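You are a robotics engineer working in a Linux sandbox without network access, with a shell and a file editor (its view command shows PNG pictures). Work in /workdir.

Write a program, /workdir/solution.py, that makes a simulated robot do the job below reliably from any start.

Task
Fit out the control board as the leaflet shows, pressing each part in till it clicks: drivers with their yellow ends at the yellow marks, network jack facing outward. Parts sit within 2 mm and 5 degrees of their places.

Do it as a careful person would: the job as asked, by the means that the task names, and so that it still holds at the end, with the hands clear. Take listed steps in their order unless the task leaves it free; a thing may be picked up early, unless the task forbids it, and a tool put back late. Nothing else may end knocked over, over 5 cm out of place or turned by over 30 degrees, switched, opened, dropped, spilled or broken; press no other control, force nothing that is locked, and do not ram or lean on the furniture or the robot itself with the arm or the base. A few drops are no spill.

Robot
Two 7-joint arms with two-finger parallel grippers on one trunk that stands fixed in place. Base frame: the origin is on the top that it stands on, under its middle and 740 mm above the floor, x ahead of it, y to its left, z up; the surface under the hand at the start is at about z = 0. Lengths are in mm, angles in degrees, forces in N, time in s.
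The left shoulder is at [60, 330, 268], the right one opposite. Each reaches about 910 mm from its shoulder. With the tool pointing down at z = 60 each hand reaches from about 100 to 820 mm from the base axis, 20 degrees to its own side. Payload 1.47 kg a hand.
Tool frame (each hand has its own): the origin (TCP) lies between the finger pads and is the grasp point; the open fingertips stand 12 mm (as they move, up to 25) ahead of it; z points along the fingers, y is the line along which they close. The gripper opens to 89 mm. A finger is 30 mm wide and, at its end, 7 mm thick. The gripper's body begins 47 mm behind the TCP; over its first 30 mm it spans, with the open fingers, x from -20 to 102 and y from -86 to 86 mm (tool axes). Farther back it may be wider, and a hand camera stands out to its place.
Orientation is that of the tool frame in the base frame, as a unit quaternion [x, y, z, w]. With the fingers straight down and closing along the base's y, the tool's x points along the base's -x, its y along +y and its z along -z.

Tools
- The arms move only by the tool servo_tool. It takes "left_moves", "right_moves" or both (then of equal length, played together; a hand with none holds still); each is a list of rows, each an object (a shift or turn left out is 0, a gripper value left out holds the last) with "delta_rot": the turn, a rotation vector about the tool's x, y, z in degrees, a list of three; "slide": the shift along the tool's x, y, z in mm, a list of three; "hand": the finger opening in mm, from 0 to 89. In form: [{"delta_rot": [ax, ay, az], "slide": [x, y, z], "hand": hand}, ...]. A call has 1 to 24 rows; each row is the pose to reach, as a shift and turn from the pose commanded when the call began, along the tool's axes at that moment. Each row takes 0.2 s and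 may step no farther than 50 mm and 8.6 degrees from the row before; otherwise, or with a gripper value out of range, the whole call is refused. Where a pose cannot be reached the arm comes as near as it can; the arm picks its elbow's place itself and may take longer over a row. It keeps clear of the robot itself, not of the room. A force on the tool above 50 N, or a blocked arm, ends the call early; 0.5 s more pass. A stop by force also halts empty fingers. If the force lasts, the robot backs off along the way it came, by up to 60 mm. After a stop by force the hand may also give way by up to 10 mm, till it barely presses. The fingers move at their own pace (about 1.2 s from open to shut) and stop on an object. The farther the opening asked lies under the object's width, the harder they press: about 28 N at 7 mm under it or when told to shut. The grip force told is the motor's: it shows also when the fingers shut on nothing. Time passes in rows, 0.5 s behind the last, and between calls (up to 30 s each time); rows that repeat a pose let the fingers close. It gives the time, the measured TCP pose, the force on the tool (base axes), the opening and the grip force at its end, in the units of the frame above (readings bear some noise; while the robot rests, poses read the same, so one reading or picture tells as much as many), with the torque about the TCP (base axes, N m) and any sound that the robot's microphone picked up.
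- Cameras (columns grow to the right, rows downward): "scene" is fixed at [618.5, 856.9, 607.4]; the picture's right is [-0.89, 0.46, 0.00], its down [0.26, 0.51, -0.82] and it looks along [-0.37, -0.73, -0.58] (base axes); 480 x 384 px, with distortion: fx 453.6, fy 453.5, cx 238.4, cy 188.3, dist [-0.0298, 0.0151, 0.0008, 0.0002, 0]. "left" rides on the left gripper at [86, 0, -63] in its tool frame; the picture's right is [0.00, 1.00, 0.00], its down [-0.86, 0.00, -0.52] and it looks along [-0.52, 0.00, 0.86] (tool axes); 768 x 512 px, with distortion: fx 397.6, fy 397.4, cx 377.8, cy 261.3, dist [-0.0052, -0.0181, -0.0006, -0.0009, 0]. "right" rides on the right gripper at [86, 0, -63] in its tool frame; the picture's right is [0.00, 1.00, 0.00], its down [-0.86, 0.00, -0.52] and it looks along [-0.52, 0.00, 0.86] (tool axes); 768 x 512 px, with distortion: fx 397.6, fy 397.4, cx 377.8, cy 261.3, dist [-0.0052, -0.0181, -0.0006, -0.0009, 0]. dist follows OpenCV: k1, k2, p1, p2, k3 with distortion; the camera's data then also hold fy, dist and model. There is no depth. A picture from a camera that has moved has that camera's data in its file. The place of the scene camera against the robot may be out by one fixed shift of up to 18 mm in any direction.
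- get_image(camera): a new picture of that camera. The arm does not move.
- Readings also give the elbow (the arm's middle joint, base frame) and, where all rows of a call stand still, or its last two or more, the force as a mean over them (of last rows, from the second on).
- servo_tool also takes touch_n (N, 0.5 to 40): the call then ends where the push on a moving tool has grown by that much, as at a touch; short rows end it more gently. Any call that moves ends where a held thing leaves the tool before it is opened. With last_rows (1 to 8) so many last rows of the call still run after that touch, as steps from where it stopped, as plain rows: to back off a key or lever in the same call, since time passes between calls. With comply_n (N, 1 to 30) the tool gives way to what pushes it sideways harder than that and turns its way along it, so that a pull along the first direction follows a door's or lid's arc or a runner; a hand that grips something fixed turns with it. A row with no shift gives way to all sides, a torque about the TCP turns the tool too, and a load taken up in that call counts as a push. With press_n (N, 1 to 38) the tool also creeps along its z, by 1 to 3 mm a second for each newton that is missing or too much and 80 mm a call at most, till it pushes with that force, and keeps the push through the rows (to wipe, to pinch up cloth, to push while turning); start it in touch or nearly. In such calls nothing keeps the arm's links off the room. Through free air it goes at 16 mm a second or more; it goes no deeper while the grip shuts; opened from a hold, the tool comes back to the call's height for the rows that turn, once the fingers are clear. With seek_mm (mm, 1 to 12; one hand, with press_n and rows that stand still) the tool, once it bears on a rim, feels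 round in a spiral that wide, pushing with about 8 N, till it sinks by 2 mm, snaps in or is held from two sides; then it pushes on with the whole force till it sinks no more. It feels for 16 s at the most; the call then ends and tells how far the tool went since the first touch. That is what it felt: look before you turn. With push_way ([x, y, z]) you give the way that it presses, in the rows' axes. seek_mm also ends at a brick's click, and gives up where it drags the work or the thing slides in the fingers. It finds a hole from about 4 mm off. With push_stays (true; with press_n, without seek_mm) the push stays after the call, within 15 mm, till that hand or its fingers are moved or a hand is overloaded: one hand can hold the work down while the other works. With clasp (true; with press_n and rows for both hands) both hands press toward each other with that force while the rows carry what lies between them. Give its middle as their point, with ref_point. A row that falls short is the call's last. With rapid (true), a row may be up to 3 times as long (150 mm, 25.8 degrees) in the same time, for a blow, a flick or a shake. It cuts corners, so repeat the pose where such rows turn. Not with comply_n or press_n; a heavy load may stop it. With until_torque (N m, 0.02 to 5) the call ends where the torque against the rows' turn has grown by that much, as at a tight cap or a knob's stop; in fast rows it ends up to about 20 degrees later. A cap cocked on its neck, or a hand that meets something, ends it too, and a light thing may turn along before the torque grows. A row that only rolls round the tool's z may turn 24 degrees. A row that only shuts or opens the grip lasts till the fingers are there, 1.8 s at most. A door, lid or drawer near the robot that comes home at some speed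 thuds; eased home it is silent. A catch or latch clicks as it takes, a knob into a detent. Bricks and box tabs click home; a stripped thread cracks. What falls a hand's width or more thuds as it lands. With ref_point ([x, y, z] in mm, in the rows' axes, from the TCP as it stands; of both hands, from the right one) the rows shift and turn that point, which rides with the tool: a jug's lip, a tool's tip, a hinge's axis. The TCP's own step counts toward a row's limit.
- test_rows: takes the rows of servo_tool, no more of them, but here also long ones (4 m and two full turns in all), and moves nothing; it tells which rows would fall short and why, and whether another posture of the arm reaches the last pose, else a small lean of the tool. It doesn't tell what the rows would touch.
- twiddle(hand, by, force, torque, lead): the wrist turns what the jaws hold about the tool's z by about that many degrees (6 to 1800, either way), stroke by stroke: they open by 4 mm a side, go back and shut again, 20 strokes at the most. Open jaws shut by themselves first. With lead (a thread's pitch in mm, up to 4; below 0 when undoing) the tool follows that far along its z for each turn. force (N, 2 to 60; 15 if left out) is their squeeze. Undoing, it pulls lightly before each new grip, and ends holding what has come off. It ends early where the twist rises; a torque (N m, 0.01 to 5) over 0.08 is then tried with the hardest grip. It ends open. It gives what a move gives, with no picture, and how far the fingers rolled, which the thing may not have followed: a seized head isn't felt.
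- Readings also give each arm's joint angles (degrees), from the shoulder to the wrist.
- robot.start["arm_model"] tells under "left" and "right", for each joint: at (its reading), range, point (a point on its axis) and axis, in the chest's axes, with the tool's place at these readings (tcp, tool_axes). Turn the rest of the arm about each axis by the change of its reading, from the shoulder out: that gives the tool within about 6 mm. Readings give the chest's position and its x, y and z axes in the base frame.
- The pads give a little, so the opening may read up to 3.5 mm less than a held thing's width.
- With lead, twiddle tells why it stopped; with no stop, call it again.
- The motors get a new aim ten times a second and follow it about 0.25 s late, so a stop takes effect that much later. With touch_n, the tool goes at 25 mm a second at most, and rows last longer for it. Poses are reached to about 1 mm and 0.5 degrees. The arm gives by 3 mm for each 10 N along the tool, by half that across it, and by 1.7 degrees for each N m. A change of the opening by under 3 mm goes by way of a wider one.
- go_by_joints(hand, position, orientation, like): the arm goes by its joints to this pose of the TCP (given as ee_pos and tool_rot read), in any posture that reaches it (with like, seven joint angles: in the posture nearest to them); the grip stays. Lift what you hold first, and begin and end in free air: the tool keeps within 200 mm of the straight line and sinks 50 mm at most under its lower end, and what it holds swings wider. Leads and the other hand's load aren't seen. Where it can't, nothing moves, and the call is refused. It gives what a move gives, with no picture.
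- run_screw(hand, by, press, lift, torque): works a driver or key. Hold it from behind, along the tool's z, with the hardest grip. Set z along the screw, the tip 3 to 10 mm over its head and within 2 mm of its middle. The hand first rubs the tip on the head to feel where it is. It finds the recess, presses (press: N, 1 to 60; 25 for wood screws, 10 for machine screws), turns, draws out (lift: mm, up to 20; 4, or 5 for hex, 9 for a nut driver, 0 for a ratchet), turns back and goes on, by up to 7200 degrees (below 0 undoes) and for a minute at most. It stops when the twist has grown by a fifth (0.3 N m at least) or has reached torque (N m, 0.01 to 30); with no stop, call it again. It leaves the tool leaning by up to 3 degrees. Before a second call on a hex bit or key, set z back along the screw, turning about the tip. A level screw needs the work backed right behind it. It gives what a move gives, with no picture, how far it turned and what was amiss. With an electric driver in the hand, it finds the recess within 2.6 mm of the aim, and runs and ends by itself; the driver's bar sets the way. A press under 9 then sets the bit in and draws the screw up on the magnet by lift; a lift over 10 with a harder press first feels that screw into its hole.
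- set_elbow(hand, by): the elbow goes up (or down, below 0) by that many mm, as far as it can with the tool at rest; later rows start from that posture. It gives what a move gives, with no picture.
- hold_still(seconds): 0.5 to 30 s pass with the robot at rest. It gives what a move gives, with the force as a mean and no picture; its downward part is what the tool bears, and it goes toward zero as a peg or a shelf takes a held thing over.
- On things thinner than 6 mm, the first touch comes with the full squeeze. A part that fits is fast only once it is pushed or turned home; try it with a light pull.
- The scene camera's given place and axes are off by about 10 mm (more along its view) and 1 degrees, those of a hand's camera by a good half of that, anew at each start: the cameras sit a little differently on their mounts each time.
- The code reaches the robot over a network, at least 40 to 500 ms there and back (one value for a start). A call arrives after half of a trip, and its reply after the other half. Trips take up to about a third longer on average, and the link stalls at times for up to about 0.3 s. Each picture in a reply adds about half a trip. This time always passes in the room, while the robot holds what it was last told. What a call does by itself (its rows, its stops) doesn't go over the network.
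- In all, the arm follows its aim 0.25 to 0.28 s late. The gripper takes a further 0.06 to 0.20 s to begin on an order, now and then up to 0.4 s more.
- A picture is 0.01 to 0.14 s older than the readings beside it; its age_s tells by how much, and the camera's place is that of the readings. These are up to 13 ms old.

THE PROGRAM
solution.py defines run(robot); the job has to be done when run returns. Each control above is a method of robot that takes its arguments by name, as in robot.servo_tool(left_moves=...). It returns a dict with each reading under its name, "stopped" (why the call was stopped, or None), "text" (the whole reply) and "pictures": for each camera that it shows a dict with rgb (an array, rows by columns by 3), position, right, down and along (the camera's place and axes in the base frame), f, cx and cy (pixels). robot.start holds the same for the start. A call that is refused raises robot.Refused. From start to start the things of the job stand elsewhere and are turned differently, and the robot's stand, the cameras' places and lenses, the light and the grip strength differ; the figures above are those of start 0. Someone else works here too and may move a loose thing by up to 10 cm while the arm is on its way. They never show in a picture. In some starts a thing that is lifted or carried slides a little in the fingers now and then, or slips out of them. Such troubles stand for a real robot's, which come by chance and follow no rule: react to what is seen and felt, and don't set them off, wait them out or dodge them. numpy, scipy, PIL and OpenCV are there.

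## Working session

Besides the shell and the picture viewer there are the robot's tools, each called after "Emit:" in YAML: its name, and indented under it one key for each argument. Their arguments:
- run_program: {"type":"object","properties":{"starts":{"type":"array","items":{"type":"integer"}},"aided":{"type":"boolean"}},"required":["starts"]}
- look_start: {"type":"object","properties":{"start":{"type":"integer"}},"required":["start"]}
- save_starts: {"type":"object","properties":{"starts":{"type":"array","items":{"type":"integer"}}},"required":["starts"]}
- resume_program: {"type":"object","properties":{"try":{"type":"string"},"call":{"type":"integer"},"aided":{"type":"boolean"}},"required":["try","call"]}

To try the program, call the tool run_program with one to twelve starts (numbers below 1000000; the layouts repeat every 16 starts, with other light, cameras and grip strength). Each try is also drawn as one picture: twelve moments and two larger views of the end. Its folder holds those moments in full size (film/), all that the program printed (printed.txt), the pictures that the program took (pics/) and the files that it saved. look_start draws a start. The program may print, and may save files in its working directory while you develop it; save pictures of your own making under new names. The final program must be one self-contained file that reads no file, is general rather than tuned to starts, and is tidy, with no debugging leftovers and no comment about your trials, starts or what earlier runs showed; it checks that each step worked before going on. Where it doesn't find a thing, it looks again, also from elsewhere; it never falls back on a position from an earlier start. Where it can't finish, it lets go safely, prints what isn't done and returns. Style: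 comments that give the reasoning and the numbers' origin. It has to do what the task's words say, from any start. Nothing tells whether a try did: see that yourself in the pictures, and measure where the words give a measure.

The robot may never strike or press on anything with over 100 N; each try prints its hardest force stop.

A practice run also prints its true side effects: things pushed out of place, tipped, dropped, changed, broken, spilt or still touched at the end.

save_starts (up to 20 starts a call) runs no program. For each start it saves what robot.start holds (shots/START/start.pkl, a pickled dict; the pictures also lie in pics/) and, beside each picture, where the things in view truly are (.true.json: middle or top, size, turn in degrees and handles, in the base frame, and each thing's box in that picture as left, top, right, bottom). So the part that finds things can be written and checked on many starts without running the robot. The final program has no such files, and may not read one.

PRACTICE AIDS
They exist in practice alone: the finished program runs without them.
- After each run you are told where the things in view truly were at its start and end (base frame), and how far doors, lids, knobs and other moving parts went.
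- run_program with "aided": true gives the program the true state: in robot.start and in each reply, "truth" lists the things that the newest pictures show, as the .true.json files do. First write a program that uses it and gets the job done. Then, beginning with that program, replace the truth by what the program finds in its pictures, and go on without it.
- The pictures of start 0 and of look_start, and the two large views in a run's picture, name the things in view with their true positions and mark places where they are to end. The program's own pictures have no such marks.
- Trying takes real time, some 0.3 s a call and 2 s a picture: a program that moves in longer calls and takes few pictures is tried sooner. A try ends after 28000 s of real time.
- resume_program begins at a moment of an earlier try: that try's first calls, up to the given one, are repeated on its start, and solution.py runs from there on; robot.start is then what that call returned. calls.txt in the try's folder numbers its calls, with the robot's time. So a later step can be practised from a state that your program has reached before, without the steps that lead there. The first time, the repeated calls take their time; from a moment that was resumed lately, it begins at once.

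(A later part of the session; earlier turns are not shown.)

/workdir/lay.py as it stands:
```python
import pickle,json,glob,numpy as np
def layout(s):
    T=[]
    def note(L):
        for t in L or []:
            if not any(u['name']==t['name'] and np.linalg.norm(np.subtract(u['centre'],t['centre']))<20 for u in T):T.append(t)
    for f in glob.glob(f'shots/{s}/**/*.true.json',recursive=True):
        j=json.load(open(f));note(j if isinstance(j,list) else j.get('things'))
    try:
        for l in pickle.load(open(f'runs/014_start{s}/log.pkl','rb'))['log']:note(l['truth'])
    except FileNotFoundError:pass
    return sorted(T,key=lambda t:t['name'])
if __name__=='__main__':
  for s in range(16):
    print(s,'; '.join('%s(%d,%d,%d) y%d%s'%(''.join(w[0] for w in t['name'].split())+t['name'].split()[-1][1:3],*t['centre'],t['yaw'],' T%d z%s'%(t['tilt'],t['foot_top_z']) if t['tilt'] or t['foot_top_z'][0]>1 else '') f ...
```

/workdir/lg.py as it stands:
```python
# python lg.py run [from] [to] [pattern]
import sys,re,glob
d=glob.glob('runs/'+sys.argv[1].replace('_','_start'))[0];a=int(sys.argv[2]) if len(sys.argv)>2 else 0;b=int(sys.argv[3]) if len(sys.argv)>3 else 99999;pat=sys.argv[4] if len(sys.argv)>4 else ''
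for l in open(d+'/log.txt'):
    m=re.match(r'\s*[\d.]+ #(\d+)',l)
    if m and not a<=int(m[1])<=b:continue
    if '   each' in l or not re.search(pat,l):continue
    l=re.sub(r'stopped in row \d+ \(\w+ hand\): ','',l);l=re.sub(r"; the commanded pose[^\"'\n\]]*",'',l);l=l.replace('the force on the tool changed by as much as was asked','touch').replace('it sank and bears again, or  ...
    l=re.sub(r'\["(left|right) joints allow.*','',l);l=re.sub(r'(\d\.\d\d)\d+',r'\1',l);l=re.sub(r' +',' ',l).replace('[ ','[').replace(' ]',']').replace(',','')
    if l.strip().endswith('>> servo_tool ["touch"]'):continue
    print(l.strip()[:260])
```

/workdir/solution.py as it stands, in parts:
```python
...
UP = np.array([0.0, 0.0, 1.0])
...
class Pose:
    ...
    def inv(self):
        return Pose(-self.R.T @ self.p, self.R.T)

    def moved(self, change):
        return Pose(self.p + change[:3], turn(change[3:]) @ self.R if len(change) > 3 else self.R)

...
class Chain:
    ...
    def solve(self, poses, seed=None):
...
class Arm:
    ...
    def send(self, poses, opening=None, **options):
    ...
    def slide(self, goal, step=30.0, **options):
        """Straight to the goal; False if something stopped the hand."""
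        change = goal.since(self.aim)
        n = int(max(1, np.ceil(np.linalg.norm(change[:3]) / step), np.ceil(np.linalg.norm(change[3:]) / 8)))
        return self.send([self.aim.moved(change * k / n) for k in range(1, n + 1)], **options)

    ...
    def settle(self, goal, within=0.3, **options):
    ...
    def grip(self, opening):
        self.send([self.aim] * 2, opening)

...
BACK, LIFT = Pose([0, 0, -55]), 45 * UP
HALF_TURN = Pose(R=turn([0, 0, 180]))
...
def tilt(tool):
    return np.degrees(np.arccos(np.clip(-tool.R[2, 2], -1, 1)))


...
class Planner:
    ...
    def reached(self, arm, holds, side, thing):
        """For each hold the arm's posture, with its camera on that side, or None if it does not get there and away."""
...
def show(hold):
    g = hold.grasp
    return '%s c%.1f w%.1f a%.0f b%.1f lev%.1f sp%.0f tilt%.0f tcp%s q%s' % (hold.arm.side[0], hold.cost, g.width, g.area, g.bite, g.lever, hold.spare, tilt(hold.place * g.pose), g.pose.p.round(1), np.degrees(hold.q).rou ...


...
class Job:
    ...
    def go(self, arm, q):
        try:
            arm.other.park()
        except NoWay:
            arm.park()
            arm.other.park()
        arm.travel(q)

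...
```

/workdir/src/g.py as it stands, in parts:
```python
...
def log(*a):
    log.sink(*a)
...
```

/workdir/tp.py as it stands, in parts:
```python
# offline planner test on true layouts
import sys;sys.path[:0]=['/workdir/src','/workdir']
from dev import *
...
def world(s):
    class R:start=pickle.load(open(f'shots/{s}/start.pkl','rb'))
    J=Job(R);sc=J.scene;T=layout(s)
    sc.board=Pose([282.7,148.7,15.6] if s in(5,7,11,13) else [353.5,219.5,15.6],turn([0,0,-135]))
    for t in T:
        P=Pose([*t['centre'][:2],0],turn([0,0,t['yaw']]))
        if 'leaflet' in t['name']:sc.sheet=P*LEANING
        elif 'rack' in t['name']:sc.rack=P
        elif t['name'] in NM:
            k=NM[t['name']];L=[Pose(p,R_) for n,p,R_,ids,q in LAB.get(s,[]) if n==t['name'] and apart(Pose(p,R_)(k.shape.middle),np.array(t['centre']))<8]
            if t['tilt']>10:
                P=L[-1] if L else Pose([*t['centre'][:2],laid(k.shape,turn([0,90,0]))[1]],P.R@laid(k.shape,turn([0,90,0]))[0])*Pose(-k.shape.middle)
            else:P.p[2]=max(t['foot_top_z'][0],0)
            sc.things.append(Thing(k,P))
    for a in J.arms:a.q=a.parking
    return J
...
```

Emit:
run_program:
  starts: [3,5,7,9,10,11,1,2]
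  aided: true

```text
start 3: the program ran to its end; ended at 549 s after 342 calls; force stops 0; side effects: none; picture: runs/020_start3/film.png
truly, at the start (base frame, mm): blue motor driver middle [454.0, 416.0, 11.0], turned -4.0 degrees; blue motor driver middle [502.0, 340.0, 11.0], turned 78.0 degrees; blue motor driver middle [485.0, 290.0, 11.0], turned -162.0 degrees; red motor driver middle [561.0, 287.0, 11.0], turned -13.0 degrees; network module middle [366.0, 547.0, 12.0], turned 71.0 degrees; red fuse middle [246.0, -103.0, 2.0], turned -67.0 degrees; blue fuse middle [390.0, 11.0, 2.0], turned -12.0 degrees; fuse cover middle [434.0, 92.0, 13.0], turned -67.0 degrees; terminal block middle [238.0, 268.0, 11.0], turned -99.0 degrees; terminal block middle [385.0, 117.0, 11.0], turned -35.0 degrees; control board leaflet middle [561.0, -27.0, 133.0], turned -135.0 degrees; fuse rack middle [194.0, 88.0, 7.0], turned -135.0 degrees
truly, at the end (base frame, mm): blue motor driver middle [411.0, 243.0, 29.0], turned -135.0 degrees; blue motor driver middle [390.0, 221.0, 29.0], turned -135.0 degrees; blue motor driver middle [368.0, 200.0, 29.0], turned -135.0 degrees; red motor driver middle [347.0, 179.0, 29.0], turned -135.0 degrees; network module middle [341.0, 243.0, 30.0], turned -135.0 degrees; red fuse middle [382.0, 287.0, 28.0], turned -135.0 degrees; blue fuse middle [368.0, 273.0, 28.0], turned 45.0 degrees; fuse cover middle [375.0, 280.0, 29.0], turned 45.0 degrees; terminal block middle [284.0, 198.0, 28.0], turned -135.0 degrees; terminal block middle [305.0, 219.0, 28.0], turned -135.0 degrees; control board leaflet middle [561.0, -27.0, 133.0], turned -135.0 degrees

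start 5: the program ran to its end; ended at 386 s after 234 calls; force stops 0; side effects: none; picture: runs/020_start5/film.png
truly, at the start (base frame, mm): blue motor driver middle [384.0, 237.0, 11.0], turned -131.0 degrees; blue motor driver middle [275.0, 293.0, 11.0], turned -78.0 degrees; blue motor driver middle [509.0, 241.0, 11.0], turned 113.0 degrees; red motor driver middle [470.0, 176.0, 11.0], turned 158.0 degrees; network module middle [381.0, 97.0, 12.0], turned 16.0 degrees; red fuse middle [277.0, 209.0, 18.0], turned -68.0 degrees; blue fuse middle [218.0, 141.0, 18.0], turned -117.0 degrees; fuse cover middle [351.0, 5.0, 13.0], turned -55.0 degrees; terminal block middle [276.0, 0.0, 11.0], turned 154.0 degrees; terminal block middle [337.0, 105.0, 7.0], turned -51.0 degrees; control board leaflet middle [506.0, -64.0, 133.0], turned -135.0 degrees
truly, at the end (base frame, mm): blue motor driver middle [319.0, 151.0, 29.0], turned -135.0 degrees; blue motor driver middle [298.0, 129.0, 29.0], turned -135.0 degrees; blue motor driver middle [340.0, 172.0, 29.0], turned -135.0 degrees; red motor driver middle [276.0, 108.0, 29.0], turned -135.0 degrees; network module middle [270.0, 173.0, 29.0], turned -135.0 degrees; red fuse middle [277.0, 209.0, 18.0], turned -68.0 degrees; blue fuse middle [218.0, 141.0, 18.0], turned -116.0 degrees; fuse cover middle [351.0, 5.0, 13.0], turned -55.0 degrees; terminal block middle [276.0, 0.0, 11.0], turned 154.0 degrees; terminal block middle [337.0, 105.0, 7.0], turned -51.0 degrees; control board leaflet middle [506.0, -64.0, 133.0], turned -135.0 degrees
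not done blue fuse

start 7: the program ran to its end; ended at 372 s after 244 calls; force stops 0; side effects: none; picture: runs/020_start7/film.png
truly, at the start (base frame, mm): blue motor driver middle [420.0, 440.0, 11.0], turned 69.0 degrees; blue motor driver middle [304.0, 319.0, 11.0], turned -146.0 degrees; blue motor driver middle [482.0, 314.0, 11.0], turned -100.0 degrees; red motor driver middle [452.0, 275.0, 11.0], turned -129.0 degrees; network module middle [245.0, 405.0, 12.0], turned 13.0 degrees; red fuse middle [287.0, 147.0, 18.0], turned -17.0 degrees; blue fuse middle [370.0, 181.0, 18.0], turned -114.0 degrees; fuse cover middle [188.0, -103.0, 13.0], turned 129.0 degrees; terminal block middle [241.0, 1.0, 11.0], turned -5.0 degrees; terminal block middle [122.0, 166.0, 11.0], turned -135.0 degrees; control board leaflet middle [520.0, -37.0, 133.0], turned -138.0 degrees; fuse rack middle [124.0, 18.0, 7.0], turned -135.0 degrees
truly, at the end (base frame, mm): blue motor driver middle [298.0, 129.0, 29.0], turned -135.0 degrees; blue motor driver middle [319.0, 151.0, 29.0], turned -135.0 degrees; blue motor driver middle [340.0, 172.0, 29.0], turned -134.0 degrees; red motor driver middle [276.0, 108.0, 29.0], turned -135.0 degrees; network module middle [270.0, 172.0, 30.0], turned -135.0 degrees; red fuse middle [287.0, 146.0, 18.0], turned -17.0 degrees; blue fuse middle [367.0, 182.0, 18.0], turned -112.0 degrees; fuse cover middle [188.0, -103.0, 13.0], turned 129.0 degrees; terminal block middle [241.0, 1.0, 11.0], turned -5.0 degrees; terminal block middle [122.0, 166.0, 11.0], turned -135.0 degrees; control board leaflet middle [520.0, -37.0, 133.0], turned -138.0 degrees
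not done blue fuse

start 9: the program ran to its end; ended at 475 s after 273 calls; force stops 0; side effects: none; picture: runs/020_start9/film.png
truly, at the start (base frame, mm): blue motor driver middle [442.0, 426.0, 11.0], turned -10.0 degrees; blue motor driver middle [514.0, 322.0, 11.0], turned -42.0 degrees; blue motor driver middle [341.0, 401.0, 11.0], turned -39.0 degrees; red motor driver middle [422.0, 377.0, 11.0], turned 86.0 degrees; network module middle [385.0, 436.0, 12.0], turned -63.0 degrees; red fuse middle [451.0, 129.0, 2.0], turned 9.0 degrees; blue fuse middle [415.0, 210.0, 18.0], turned -172.0 degrees; fuse cover middle [398.0, 96.0, 13.0], turned 48.0 degrees; control board leaflet middle [585.0, 21.0, 133.0], turned -136.0 degrees; fuse rack middle [194.0, 88.0, 7.0], turned -135.0 degrees
truly, at the end (base frame, mm): blue motor driver middle [411.0, 243.0, 29.0], turned -135.0 degrees; blue motor driver middle [368.0, 200.0, 29.0], turned -135.0 degrees; blue motor driver middle [390.0, 221.0, 29.0], turned -135.0 degrees; red motor driver middle [347.0, 179.0, 29.0], turned -135.0 degrees; network module middle [341.0, 243.0, 29.0], turned -135.0 degrees; red fuse middle [451.0, 129.0, 2.0], turned 9.0 degrees; blue fuse middle [413.0, 212.0, 18.0], turned -173.0 degrees; fuse cover middle [398.0, 96.0, 13.0], turned 48.0 degrees; terminal block middle [76.0, -2.0, 11.0], turned -30.0 degrees; terminal block middle [203.0, 269.0, 11.0], turned -21.0 degrees
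not done blue fuse

start 10: the program ran to its end; ended at 658 s after 411 calls; force stops 1, the hardest at 50 N; side effects: none; picture: runs/020_start10/film.png
truly, at the start (base frame, mm): blue motor driver middle [660.0, 323.0, 11.0], turned -11.0 degrees; blue motor driver middle [515.0, 193.0, 11.0], turned -87.0 degrees; blue motor driver middle [638.0, 237.0, 11.0], turned 128.0 degrees; red motor driver middle [529.0, 351.0, 11.0], turned 139.0 degrees; network module middle [527.0, 252.0, 12.0], turned -127.0 degrees; red fuse middle [234.0, 159.0, 9.0], turned -105.0 degrees; blue fuse middle [331.0, 108.0, 8.0], turned 118.0 degrees; fuse cover middle [293.0, 323.0, 13.0], turned 172.0 degrees; terminal block middle [133.0, 237.0, 11.0], turned 43.0 degrees; terminal block middle [422.0, 66.0, 11.0], turned 134.0 degrees; control board leaflet middle [516.0, -42.0, 133.0], turned -139.0 degrees; fuse rack middle [194.0, 88.0, 7.0], turned -135.0 degrees
truly, at the end (base frame, mm): blue motor driver middle [411.0, 243.0, 29.0], turned -135.0 degrees; blue motor driver middle [368.0, 200.0, 29.0], turned -135.0 degrees; blue motor driver middle [390.0, 221.0, 29.0], turned -135.0 degrees; red motor driver middle [347.0, 179.0, 29.0], turned -135.0 degrees; network module middle [341.0, 243.0, 30.0], turned -135.0 degrees; red fuse middle [382.0, 287.0, 29.0], turned -135.0 degrees; blue fuse middle [368.0, 273.0, 29.0], turned 47.0 degrees; fuse cover middle [375.0, 280.0, 29.0], turned -135.0 degrees; terminal block middle [305.0, 219.0, 28.0], turned -136.0 degrees; terminal block middle [284.0, 198.0, 28.0], turned -135.0 degrees; control board leaflet middle [516.0, -42.0, 133.0], turned -139.0 degrees

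start 11: the program ran to its end; ended at 494 s after 333 calls; force stops 0; side effects: none; picture: runs/020_start11/film.png
truly, at the start (base frame, mm): blue motor driver middle [402.0, 186.0, 11.0], turned 3.0 degrees; blue motor driver middle [315.0, 334.0, 11.0], turned 19.0 degrees; blue motor driver middle [419.0, 269.0, 11.0], turned 132.0 degrees; red motor driver middle [334.0, 85.0, 11.0], turned -89.0 degrees; network module middle [373.0, 123.0, 12.0], turned -55.0 degrees; blue fuse middle [168.0, -113.0, 2.0], turned 107.0 degrees; fuse cover middle [244.0, -79.0, 13.0], turned -82.0 degrees; terminal block middle [212.0, -38.0, 11.0], turned -134.0 degrees; terminal block middle [176.0, 207.0, 11.0], turned 106.0 degrees; control board leaflet middle [510.0, 31.0, 133.0], turned -134.0 degrees; fuse rack middle [124.0, 18.0, 7.0], turned -135.0 degrees
truly, at the end (base frame, mm): blue motor driver middle [340.0, 172.0, 29.0], turned -135.0 degrees; blue motor driver middle [319.0, 151.0, 29.0], turned -135.0 degrees; network module middle [270.0, 173.0, 29.0], turned -135.0 degrees; red fuse middle [311.0, 217.0, 28.0], turned -135.0 degrees; blue fuse middle [297.0, 202.0, 29.0], turned 44.0 degrees; fuse cover middle [304.0, 209.0, 29.0], turned -135.0 degrees; terminal block middle [214.0, 127.0, 28.0], turned -135.0 degrees; control board leaflet middle [510.0, 31.0, 133.0], turned -134.0 degrees

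start 1: the program ran to its end; ended at 519 s after 338 calls; force stops 0; side effects: none; picture: runs/020_start1/film.png
truly, at the start (base frame, mm): blue motor driver middle [452.0, 512.0, 11.0], turned 69.0 degrees; blue motor driver middle [414.0, 321.0, 11.0], turned 98.0 degrees; blue motor driver middle [578.0, 197.0, 11.0], turned -42.0 degrees; red motor driver middle [506.0, 330.0, 11.0], turned -149.0 degrees; network module middle [454.0, 113.0, 12.0], turned 101.0 degrees; red fuse middle [402.0, 60.0, 2.0], turned 98.0 degrees; blue fuse middle [407.0, 151.0, 2.0], turned -60.0 degrees; fuse cover middle [293.0, -48.0, 13.0], turned -28.0 degrees; terminal block middle [221.0, 350.0, 11.0], turned -6.0 degrees; terminal block middle [528.0, 217.0, 11.0], turned -162.0 degrees; control board leaflet middle [572.0, 1.0, 133.0], turned -135.0 degrees; fuse rack middle [194.0, 88.0, 7.0], turned -135.0 degrees
truly, at the end (base frame, mm): blue motor driver middle [411.0, 243.0, 29.0], turned -135.0 degrees; blue motor driver middle [390.0, 221.0, 29.0], turned -135.0 degrees; blue motor driver middle [368.0, 200.0, 29.0], turned -135.0 degrees; red motor driver middle [347.0, 179.0, 29.0], turned -135.0 degrees; network module middle [341.0, 243.0, 29.0], turned -135.0 degrees; red fuse middle [382.0, 287.0, 28.0], turned 45.0 degrees; blue fuse middle [368.0, 273.0, 28.0], turned 45.0 degrees; fuse cover middle [375.0, 280.0, 29.0], turned -135.0 degrees; terminal block middle [284.0, 198.0, 28.0], turned -135.0 degrees; terminal block middle [305.0, 219.0, 28.0], turned -135.0 degrees

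start 2: the program ran to its end; ended at 524 s after 355 calls; force stops 0; side effects: none; picture: runs/020_start2/film.png
truly, at the start (base frame, mm): blue motor driver middle [279.0, 417.0, 11.0], turned 14.0 degrees; blue motor driver middle [269.0, 306.0, 11.0], turned 53.0 degrees; blue motor driver middle [558.0, 325.0, 11.0], turned -3.0 degrees; red motor driver middle [571.0, 269.0, 11.0], turned -169.0 degrees; network module middle [502.0, 390.0, 12.0], turned -35.0 degrees; red fuse middle [559.0, 206.0, 2.0], turned 173.0 degrees; blue fuse middle [423.0, 48.0, 2.0], turned -30.0 degrees; fuse cover middle [154.0, 239.0, 13.0], turned -47.0 degrees; terminal block middle [465.0, 151.0, 11.0], turned -20.0 degrees; terminal block middle [321.0, -4.0, 11.0], turned -155.0 degrees; control board leaflet middle [572.0, 1.0, 133.0], turned -135.0 degrees; fuse rack middle [194.0, 88.0, 7.0], turned -135.0 degrees
truly, at the end (base frame, mm): blue motor driver middle [390.0, 221.0, 29.0], turned -135.0 degrees; blue motor driver middle [368.0, 200.0, 29.0], turned -135.0 degrees; blue motor driver middle [411.0, 243.0, 29.0], turned -135.0 degrees; red motor driver middle [347.0, 179.0, 29.0], turned -135.0 degrees; network module middle [341.0, 243.0, 29.0], turned -135.0 degrees; red fuse middle [382.0, 287.0, 28.0], turned -135.0 degrees; blue fuse middle [368.0, 273.0, 29.0], turned 45.0 degrees; fuse cover middle [375.0, 280.0, 29.0], turned -135.0 degrees; terminal block middle [305.0, 219.0, 28.0], turned -135.0 degrees; terminal block middle [284.0, 198.0, 28.0], turned -135.0 degrees
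```

```bash
cd /workdir
for s in 5 7 9; do echo "#### $s"; python lg.py 020_$s 0 9999 'fuse|TROUBLE|lifted|closed|shift|>> ' | grep -v 'snap' | tail -n 32; done
```

```text
#### 5
282.9 #173 TROUBLE the left hand did not arrive: the held thing left the tool
288.5 #178 identify [217.83 141.45 25.15] blue fuse [218.1 140.9 8.2] [63.8 -0. 0.2] score 234 area 262 support 0.60
288.5 #178 plan blue fuse (9.4 'l c3.0 w4.7 a38 b1.7 lev0.0 sp5 tilt0 tcp[0. 5.1 42.2] q[51. -24. 0. 174. -0. 29. 25.]' 'l c6.4 w4.7 a38 b1.7 lev0.0 sp5 tilt0 tcp[0. 5.1 42.2] q[28. -21. 0. 170. 0. 31. -17.]')
293.6 #180 confirm blue fuse [-0.21 -0.37 0.19 0.18 0.07 0.26] off 0.45 score 92 area 100 support 0.94
298.7 #183 closed left 0.0 4.7 [-0.04 0. 0.26] [-0.8 0.2 3.9]
301.2 #185 TROUBLE the fingers missed the blue fuse
308.0 #189 identify [216.52 141.54 24.57] blue fuse [218. 140.9 8.7] [-115.6 1. 0.1] score 239 area 281 support 0.65
308.0 #189 plan blue fuse (9.3 'l c3.0 w4.7 a38 b1.7 lev0.0 sp5 tilt1 tcp[0. 0.1 42.2] q[51. -22. 0. 173. -2. 30. -153.]' 'l c6.4 w4.7 a38 b1.7 lev0.0 sp5 tilt0 tcp[0. 0.1 42.2] q[28. -20. 0. 169. 0. 31. -17.]')
315.0 #191 confirm blue fuse [0.53 0.03 0.51 -1.13 -0.77 -0.24] off 0.64 score 79 area 100 support 0.64
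325.9 #199 closed left 0.0 4.7 [-0.26 -0. -0.08] [0.1 0.5 1.1]
328.5 #201 TROUBLE the fingers missed the blue fuse
332.9 #205 identify [217.78 141.47 25.01] blue fuse [218.3 141. 7.9] [63. 0.1 -0.1] score 236 area 263 support 0.59
332.9 #205 plan blue fuse (10.0 'r c4.0 w4.7 a27 b4.3 lev7.1 sp2 tilt0 tcp[0. 20. 37.7] q[74. 22. 0. 121. 0. 37. -79.]' 'r c5.9 w4.7 a27 b4.3 lev7.1 sp5 tilt0 tcp[0. 20. 37.7] q[68. 35. 0. 98. 0. 47. -67.]')
332.9 #205 shift blue fuse r c3.0 w4.7 a17 b2.8 lev7.8 sp4 tilt0 tcp[0. 21.5 37.7] q[74. 22. 0. 121. 0. 37. -79.] r c0.0 w4.7 a17 b2.8 lev7.8 sp5 tilt0 tcp[0. 21.5 37.7] q[50. 35. 0. 102. -0. 44. 20.]
343.0 #209 confirm blue fuse [-0.07 0.1 0.1 -0.48 -0.84 0.88] off 0.21 score 71 area 99 support 0.67
343.0 #209 TROUBLE something new lies next to the blue fuse
348.2 #213 plan blue fuse (9.8 'r c4.0 w4.7 a27 b4.3 lev7.1 sp2 tilt0 tcp[0. 20. 37.7] q[74. 22. 0. 121. 0. 37. -79.]' 'r c5.9 w4.7 a27 b4.3 lev7.1 sp5 tilt0 tcp[0. 20. 37.7] q[68. 35. 0. 98. 0. 47. -67.]')
348.2 #213 shift blue fuse r c3.0 w4.7 a17 b2.8 lev7.8 sp4 tilt0 tcp[0. 21.5 37.7] q[74. 22. 0. 121. 0. 37. -79.] r c0.0 w4.7 a17 b2.8 lev7.8 sp5 tilt0 tcp[0. 21.5 37.7] q[50. 35. 0. 102. -0. 44. 20.]
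353.0 #215 confirm blue fuse [-0.12 0.04 0.05 -1.27 -1.11 0.59] off 0.31 score 66 area 99 support 0.65
353.0 #215 TROUBLE something new lies next to the blue fuse
358.1 #219 plan blue fuse (9.8 'r c4.0 w4.7 a27 b4.3 lev7.1 sp2 tilt0 tcp[0. 20. 37.7] q[74. 22. 0. 121. 0. 37. -79.]' 'r c5.9 w4.7 a27 b4.3 lev7.1 sp5 tilt0 tcp[0. 20. 37.7] q[68. 35. 0. 98. 0. 47. -67.]')
358.1 #219 shift blue fuse r c3.0 w4.7 a17 b2.8 lev7.8 sp4 tilt0 tcp[0. 21.5 37.7] q[74. 22. 0. 121. 0. 37. -79.] r c0.0 w4.7 a17 b2.8 lev7.8 sp5 tilt0 tcp[0. 21.5 37.7] q[50. 35. 0. 102. -0. 44. 20.]
363.0 #221 confirm blue fuse [-0.16 0.17 -0.1 -0.93 -0.44 1.15] off 0.42 score 68 area 99 support 0.58
363.0 #221 TROUBLE something new lies next to the blue fuse
368.1 #225 plan blue fuse (9.8 'r c4.0 w4.7 a27 b4.3 lev7.1 sp2 tilt0 tcp[0. 20. 37.7] q[74. 22. 0. 121. 0. 37. -79.]' 'r c5.9 w4.7 a27 b4.3 lev7.1 sp5 tilt0 tcp[0. 20. 37.7] q[68. 35. 0. 98. 0. 47. -67.]')
368.1 #225 shift blue fuse r c3.0 w4.7 a17 b2.8 lev7.8 sp4 tilt0 tcp[0. 21.5 37.7] q[74. 22. 0. 121. 0. 37. -79.] r c0.0 w4.7 a17 b2.8 lev7.8 sp5 tilt0 tcp[0. 21.5 37.7] q[50. 35. 0. 102. -0. 44. 20.]
372.9 #227 confirm blue fuse [-0.07 0.32 0.01 -0.66 -1.01 0.98] off 0.45 score 63 area 99 support 0.67
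372.9 #227 TROUBLE something new lies next to the blue fuse
378.0 #231 plan blue fuse (9.8 'r c4.0 w4.7 a27 b4.3 lev7.1 sp2 tilt0 tcp[0. 20. 37.7] q[74. 22. 0. 121. 0. 37. -79.]' 'r c5.9 w4.7 a27 b4.3 lev7.1 sp5 tilt0 tcp[0. 20. 37.7] q[68. 35. 0. 98. 0. 47. -67.]')
378.0 #231 shift blue fuse r c3.0 w4.7 a17 b2.8 lev7.8 sp4 tilt0 tcp[0. 21.5 37.7] q[74. 22. 0. 121. 0. 37. -79.] r c0.0 w4.7 a17 b2.8 lev7.8 sp5 tilt0 tcp[0. 21.5 37.7] q[50. 35. 0. 102. -0. 44. 20.]
382.9 #233 confirm blue fuse [-0.02 0.12 0.04 -1.22 -0.75 0.71] off 0.33 score 69 area 99 support 0.69
382.9 #233 TROUBLE something new lies next to the blue fuse
#### 7
273.0 #176 ===== blue fuse (-48 -28 2.9)
273.0 #176 plan blue fuse (3.5 'l c1.1 w4.7 a117 b7.7 lev1.8 sp5 tilt1 tcp[0. -9.4 36.3] q[26. 0. 0. 153. -1. 27. 4.]' 'l c2.4 w4.7 a117 b7.7 lev1.8 sp5 tilt0 tcp[0. -9.4 36.3] q[29. -16. 0. 167. 0. 29. -16.]')
277.0 #178 confirm blue fuse [0.11 -0.1 -0.06 0.21 0.44 -0.8] off 0.24 score 85 area 105 support 0.73
282.7 #182 closed left 5.1 4.7 [-0.15 0. -0.33] [0.3 -0.5 0.]
284.0 #183 >> servo_tool ["touch's line as far along as the tool got"]
284.0 #183 TROUBLE the left hand did not arrive: touch's line as far along as the tool got
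285.2 #184 >> servo_tool ['the held thing left the tool']
289.0 #186 TROUBLE the blue fuse slipped out
295.4 #192 identify [369.23 181.72 24.93] blue fuse [369.2 181. 8.3] [66.6 0.2 -0.2] score 233 area 312 support 0.78
295.4 #192 plan blue fuse (3.5 'l c1.1 w4.7 a117 b7.7 lev1.8 sp5 tilt0 tcp[0. -9.6 36.2] q[26. -0. 0. 153. 0. 27. 2.]' 'l c2.4 w4.7 a117 b7.7 lev1.8 sp5 tilt0 tcp[0. -9.6 36.2] q[28. -20. 0. 171. 0. 29. 163.]')
299.7 #194 confirm blue fuse [-0.01 -0.09 0.08 -0.01 0.65 -1.14] off 0.17 score 86 area 104 support 0.74
306.9 #199 closed left 5.1 4.7 [0.24 -0. -0.29] [-0.7 0.4 1.1]
308.1 #200 >> servo_tool ["touch's line as far along as the tool got"]
308.1 #200 TROUBLE the left hand did not arrive: touch's line as far along as the tool got
309.4 #201 >> servo_tool ['the held thing left the tool']
313.2 #203 TROUBLE the blue fuse slipped out
319.6 #209 identify [368.72 182.06 24.78] blue fuse [368.7 181.5 8.3] [-113. 0.5 0.7] score 242 area 321 support 0.71
319.6 #209 plan blue fuse (3.6 'l c1.1 w4.7 a117 b7.7 lev1.8 sp5 tilt1 tcp[0. 9.8 36.2] q[26. -0. 0. 153. -1. 27. 4.]' 'l c2.4 w4.7 a117 b7.7 lev1.8 sp5 tilt1 tcp[0. 9.8 36.2] q[29. -16. 0. 167. -0. 30. -16.]')
324.2 #211 confirm blue fuse [-0.08 -0.23 0.26 -0.41 1.16 -1.36] off 0.25 score 81 area 100 support 0.76
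332.9 #218 closed left 5.2 4.7 [0.5 0. 0.11] [0.3 0.4 1.]
334.1 #219 >> servo_tool ["touch's line as far along as the tool got"]
334.1 #219 TROUBLE the left hand did not arrive: touch's line as far along as the tool got
335.4 #220 >> servo_tool ['the held thing left the tool']
339.2 #222 TROUBLE the blue fuse slipped out
345.7 #228 identify [368.09 182.04 24.73] blue fuse [368.3 181.3 8.1] [-112.4 0.4 0.6] score 239 area 319 support 0.70
345.7 #228 plan blue fuse (3.5 'l c1.1 w4.7 a117 b7.7 lev1.8 sp5 tilt0 tcp[0. 9.8 36.2] q[26. -0. 0. 153. -1. 27. 4.]' 'l c2.4 w4.7 a117 b7.7 lev1.8 sp5 tilt1 tcp[0. 9.8 36.2] q[29. -16. 0. 167. -0. 29. -16.]')
350.1 #230 confirm blue fuse [-0.2 -0.35 0.33 -1.01 0.75 -1.18] off 0.35 score 81 area 100 support 0.88
359.9 #238 closed left 5.1 4.7 [-0.2 -0. -0.23] [-1.1 -0.6 -0.5]
361.2 #239 >> servo_tool ["touch's line as far along as the tool got"]
361.2 #239 TROUBLE the left hand did not arrive: touch's line as far along as the tool got
362.4 #240 >> servo_tool ['the held thing left the tool']
366.2 #242 TROUBLE the blue fuse slipped out
#### 9
341.8 #190 TROUBLE the left hand did not arrive: the held thing left the tool
348.0 #195 identify [414.9 213.1 24.7] blue fuse [414.3 210.4 9.1] [6.4 0.7 -0.1] score 181 area 297 support 0.76
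348.0 #195 plan blue fuse (6.2 'l c2.7 w4.7 a66 b4.7 lev2.6 sp3 tilt1 tcp[0. -11. 39.2] q[20. 4. 0. 147. 1. 30. 116.]' 'l c3.4 w4.7 a66 b4.7 lev2.6 sp5 tilt0 tcp[0. -11. 39.2] q[9. -11. 0. 162. 0. 29. -36.]')
353.9 #197 confirm blue fuse [-0.4 0.23 -0.18 -0.07 0.29 -0.43] off 0.47 score 86 area 99 support 0.50
366.5 #206 closed left 5.3 4.7 [0.26 0. 0.51] [-1.2 -0.1 -0.5]
368.0 #207 >> servo_tool ["touch's line as far along as the tool got"]
368.0 #207 TROUBLE the left hand did not arrive: touch's line as far along as the tool got
369.2 #208 >> servo_tool ['the held thing left the tool']
374.4 #212 identify [414.43 212.05 25.96] blue fuse [414.4 210.5 9.3] [-173.9 -0.8 0.1] score 228 area 305 support 0.76
374.4 #212 plan blue fuse (6.2 'l c2.7 w4.7 a66 b4.7 lev2.6 sp3 tilt1 tcp[0. 11. 39.2] q[20. 4. 0. 147. 1. 30. 116.]' 'l c3.4 w4.7 a66 b4.7 lev2.6 sp5 tilt0 tcp[0. 11. 39.2] q[9. -11. 0. 162. 0. 29. -36.]')
380.4 #214 confirm blue fuse [-0.53 0.59 -0.4 -0.31 -0.12 0.45] off 0.93 score 72 area 98 support 0.54
389.9 #220 closed left 5.3 4.7 [0.31 -0. -0.03] [-0.2 -0.1 0.4]
391.6 #221 >> servo_tool ['the held thing left the tool']
391.6 #221 TROUBLE the left hand did not arrive: the held thing left the tool
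397.8 #226 identify [414.55 212.49 24.33] blue fuse [413.7 210.5 8.4] [6.3 0.5 -0.3] score 178 area 299 support 0.79
397.8 #226 plan blue fuse (8.1 'l c2.8 w4.7 a36 b3.2 lev4.1 sp4 tilt0 tcp[0. -14.2 40.7] q[20. 4. 0. 147. 0. 30. 116.]' 'l c5.2 w4.7 a36 b3.2 lev4.1 sp5 tilt0 tcp[0. -14.2 40.7] q[9. -12. 0. 163. 0. 29. -36.]')
403.8 #228 confirm blue fuse [0.05 0.06 0.01 -0.49 -0.88 -0.45] off 0.18 score 83 area 101 support 0.52
416.2 #236 closed left 5.3 4.7 [-0.26 0. -0.22] [-0.6 1. -1.]
417.7 #237 >> servo_tool ['the held thing left the tool']
417.7 #237 TROUBLE the left hand did not arrive: the held thing left the tool
423.9 #242 identify [414.71 210.68 20.73] blue fuse [413.7 210.9 8.6] [6.6 0.8 0.1] score 228 area 314 support 0.75
423.9 #242 plan blue fuse (8.0 'l c2.8 w4.7 a36 b3.2 lev4.1 sp4 tilt1 tcp[0. -14. 40.7] q[20. 4. 0. 147. 1. 30. 116.]' 'l c5.2 w4.7 a36 b3.2 lev4.1 sp5 tilt0 tcp[0. -14. 40.7] q[9. -12. 0. 163. -0. 30. -36.]')
429.6 #244 confirm blue fuse [0.02 0.06 0.05 0.06 -0.25 1.2] off 0.16 score 88 area 101 support 0.53
442.0 #253 closed left 5.3 4.7 [-0.31 -0. 0.79] [1. 0.6 -0.3]
443.7 #254 >> servo_tool ['the held thing left the tool']
443.7 #254 TROUBLE the left hand did not arrive: the held thing left the tool
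449.9 #259 identify [414.87 214.64 25.39] blue fuse [413.7 210.9 8.4] [6.8 0.6 -0.3] score 200 area 311 support 0.74
449.9 #259 plan blue fuse (8.1 'l c2.8 w4.7 a36 b3.2 lev4.1 sp4 tilt1 tcp[0. -14.2 40.7] q[20. 4. 0. 147. 1. 30. 117.]' 'l c5.2 w4.7 a36 b3.2 lev4.1 sp5 tilt0 tcp[0. -14.2 40.7] q[9. -12. 0. 163. 0. 29. -36.]')
455.9 #261 confirm blue fuse [-0.11 -0.09 0. 0.27 0.77 -0.35] off 0.16 score 88 area 99 support 0.62
469.1 #270 closed left 5.4 4.7 [0.64 -0. -0.19] [1.4 -0.5 -1.1]
470.7 #271 >> servo_tool ['the held thing left the tool']
470.7 #271 TROUBLE the left hand did not arrive: the held thing left the tool
```

```bash
cd /workdir && cat > ex3.py <<'E'
import sys;sys.path[:0]=['/workdir/src','/workdir']
from tp import *
def run(robot):
    s=int(os.getcwd().split('start')[-1]);W=world(s);J=Job(robot);sc=J.scene
    for k in ('board','sheet','rack','things'):setattr(sc,k,getattr(W.scene,k))
    B=sc.board
    def truth(a,th):
        T=robot.get_image(camera=a.side)['truth'];t=min(T,key=lambda t:np.linalg.norm(t['centre']-th.middle));return B.inv()(t['centre']).round(1),t['yaw'],t['tilt'],t['foot_top_z']
    for th in [t for t in sc.things if 'fuse' in t.kind.name and 6<t.pose.p[2]<10 and t.pose.R[2,2]>.9][:1]:
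        picks=[p for p in J.planner.picks(th) if p.grasp.width<6 and tilt(p.place*p.grasp.pose)<3]
        picks=[p for a,sd in product(J.arms[:1],(Pose(),HALF_TURN)) for p in J.planner.reached(a,picks,sd,th) if p]
        h=max(picks,key=lambda p:p.grasp.area);a=h.arm;print(th.kind.name,B.inv()*th.pose,show(h))
        J.go(a,a.chain.solve([th.pose*h.grasp.pose*BACK],h.q)[0])
        tool=th.pose*h.grasp.pose;a.settle(tool*Pose([0,0,-24]),1,opening=4.7+2*h.spare);a.settle(tool,.5,touch_n=8);a.grip(0);p0=a.pose;print('gripped',a.opening,a.reply['left_grasp_force'],truth(a,th))
        def rep(tag):print(tag,'cmd',(a.aim.p-p0.p)@B.R,'is',(a.pose.p-p0.p)@B.R,'F',a.force@B.R,'T',np.array(a.reply['left_wrist_torque'])@B.R,a.opening,a.reply['stopped'])
        for z in range(2,15,2):
            a.send([tool.moved(UP*z)]*3);rep('pull')
            if a.opening<3 or a.pose.p[2]-p0.p[2]>4.5:break
        print(truth(a,th))
        a.grip(4.7+2*h.spare);a.settle(tool,.5);a.grip(0);p0=a.pose;print('gripped',a.opening,truth(a,th))
        u,v=B.inv()(th.middle)[:2];d=B.R@([np.sign(u),0,0] if 87.8-abs(u)<51.8-abs(v) else [0,np.sign(v),0])
        for x in range(2,27,2):
            a.send([tool.moved(d*x)]*3);rep('slide')
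            if x%6==0:print(truth(a,th))
            if a.reply['stopped']:break
        a.send([a.aim.moved(UP*z) for z in (2,4,6,6,6)]);rep('lift');a.slide(a.aim.moved(UP*20));rep('lift');print(truth(a,th))
E
cp ex3.py solution.py
```

```text
(no output)
```

Emit:
run_program:
  starts: [7,12,15]
  aided: true

```text
start 7: the program crashed; ended at 0 s after 0 calls; force stops 0; side effects: none; picture: runs/021_start7/film.png
truly, at the start (base frame, mm): blue motor driver middle [420.0, 440.0, 11.0], turned 69.0 degrees; blue motor driver middle [304.0, 319.0, 11.0], turned -146.0 degrees; blue motor driver middle [482.0, 314.0, 11.0], turned -100.0 degrees; red motor driver middle [452.0, 275.0, 11.0], turned -129.0 degrees; network module middle [245.0, 405.0, 12.0], turned 13.0 degrees; red fuse middle [287.0, 147.0, 18.0], turned -17.0 degrees; blue fuse middle [370.0, 181.0, 18.0], turned -114.0 degrees; fuse cover middle [188.0, -103.0, 13.0], turned 129.0 degrees; terminal block middle [241.0, 1.0, 11.0], turned -5.0 degrees; terminal block middle [122.0, 166.0, 11.0], turned -135.0 degrees; control board leaflet middle [520.0, -37.0, 133.0], turned -138.0 degrees; fuse rack middle [124.0, 18.0, 7.0], turned -135.0 degrees
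truly, at the end (base frame, mm): blue motor driver middle [420.0, 440.0, 11.0], turned 69.0 degrees; blue motor driver middle [304.0, 319.0, 11.0], turned -146.0 degrees; blue motor driver middle [482.0, 314.0, 11.0], turned -100.0 degrees; red motor driver middle [452.0, 275.0, 11.0], turned -129.0 degrees; network module middle [245.0, 405.0, 12.0], turned 13.0 degrees; red fuse middle [287.0, 147.0, 18.0], turned -17.0 degrees; blue fuse middle [370.0, 181.0, 18.0], turned -114.0 degrees; fuse cover middle [188.0, -103.0, 13.0], turned 129.0 degrees; terminal block middle [241.0, 1.0, 11.0], turned -5.0 degrees; terminal block middle [122.0, 166.0, 11.0], turned -135.0 degrees; control board leaflet middle [520.0, -37.0, 133.0], turned -138.0 degrees; fuse rack middle [124.0, 18.0, 7.0], turned -135.0 degrees
Traceback (most recent call last):
  File "solution.py", line 2, in <module>
    from tp import *
  File "/workdir/tp.py", line 6, in <module>
    LAB=pickle.load(open('lab.pkl','rb'))
                    ~~~~^^^^^^^^^^^^^^^^
FileNotFoundError: [Errno 2] No such file or directory: 'lab.pkl'

start 12: the program crashed; ended at 0 s after 0 calls; force stops 0; side effects: none; picture: runs/021_start12/film.png
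truly, at the start (base frame, mm): blue motor driver middle [433.0, 381.0, 11.0], turned 40.0 degrees; blue motor driver middle [359.0, 466.0, 11.0], turned -64.0 degrees; blue motor driver middle [501.0, 449.0, 11.0], turned -64.0 degrees; red motor driver middle [557.0, 328.0, 11.0], turned 120.0 degrees; network module middle [516.0, 296.0, 12.0], turned 167.0 degrees; red fuse middle [356.0, 294.0, 18.0], turned -143.0 degrees; blue fuse middle [169.0, 189.0, 2.0], turned 70.0 degrees; terminal block middle [429.0, 121.0, 11.0], turned 45.0 degrees; control board leaflet middle [539.0, -35.0, 133.0], turned -133.0 degrees; fuse rack middle [194.0, 88.0, 7.0], turned -135.0 degrees
truly, at the end (base frame, mm): blue motor driver middle [433.0, 381.0, 11.0], turned 40.0 degrees; blue motor driver middle [359.0, 466.0, 11.0], turned -64.0 degrees; blue motor driver middle [501.0, 449.0, 11.0], turned -64.0 degrees; red motor driver middle [557.0, 328.0, 11.0], turned 120.0 degrees; network module middle [516.0, 296.0, 12.0], turned 167.0 degrees; red fuse middle [356.0, 294.0, 18.0], turned -143.0 degrees; blue fuse middle [169.0, 189.0, 2.0], turned 70.0 degrees; terminal block middle [429.0, 121.0, 11.0], turned 45.0 degrees; control board leaflet middle [539.0, -35.0, 133.0], turned -133.0 degrees; fuse rack middle [194.0, 88.0, 7.0], turned -135.0 degrees
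Traceback (most recent call last):
  File "solution.py", line 2, in <module>
    from tp import *
  File "/workdir/tp.py", line 6, in <module>
    LAB=pickle.load(open('lab.pkl','rb'))
                    ~~~~^^^^^^^^^^^^^^^^
FileNotFoundError: [Errno 2] No such file or directory: 'lab.pkl'

start 15: the program crashed; ended at 0 s after 0 calls; force stops 0; side effects: none; picture: runs/021_start15/film.png
truly, at the start (base frame, mm): blue motor driver middle [629.0, 331.0, 11.0], turned -104.0 degrees; blue motor driver middle [374.0, 414.0, 11.0], turned 38.0 degrees; blue motor driver middle [529.0, 479.0, 11.0], turned 3.0 degrees; red motor driver middle [603.0, 274.0, 11.0], turned 123.0 degrees; network module middle [491.0, 210.0, 12.0], turned 48.0 degrees; red fuse middle [295.0, 162.0, 18.0], turned -28.0 degrees; blue fuse middle [238.0, 277.0, 2.0], turned 13.0 degrees; terminal block middle [44.0, 98.0, 11.0], turned -83.0 degrees; control board leaflet middle [539.0, 15.0, 133.0], turned -132.0 degrees; fuse rack middle [194.0, 88.0, 7.0], turned -135.0 degrees
truly, at the end (base frame, mm): blue motor driver middle [629.0, 331.0, 11.0], turned -104.0 degrees; blue motor driver middle [374.0, 414.0, 11.0], turned 38.0 degrees; blue motor driver middle [529.0, 479.0, 11.0], turned 3.0 degrees; red motor driver middle [603.0, 274.0, 11.0], turned 123.0 degrees; network module middle [491.0, 210.0, 12.0], turned 48.0 degrees; red fuse middle [295.0, 162.0, 18.0], turned -28.0 degrees; blue fuse middle [238.0, 277.0, 2.0], turned 13.0 degrees; terminal block middle [44.0, 98.0, 11.0], turned -83.0 degrees; control board leaflet middle [539.0, 15.0, 133.0], turned -132.0 degrees; fuse rack middle [194.0, 88.0, 7.0], turned -135.0 degrees
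Traceback (most recent call last):
  File "solution.py", line 2, in <module>
    from tp import *
  File "/workdir/tp.py", line 6, in <module>
    LAB=pickle.load(open('lab.pkl','rb'))
                    ~~~~^^^^^^^^^^^^^^^^
FileNotFoundError: [Errno 2] No such file or directory: 'lab.pkl'
```

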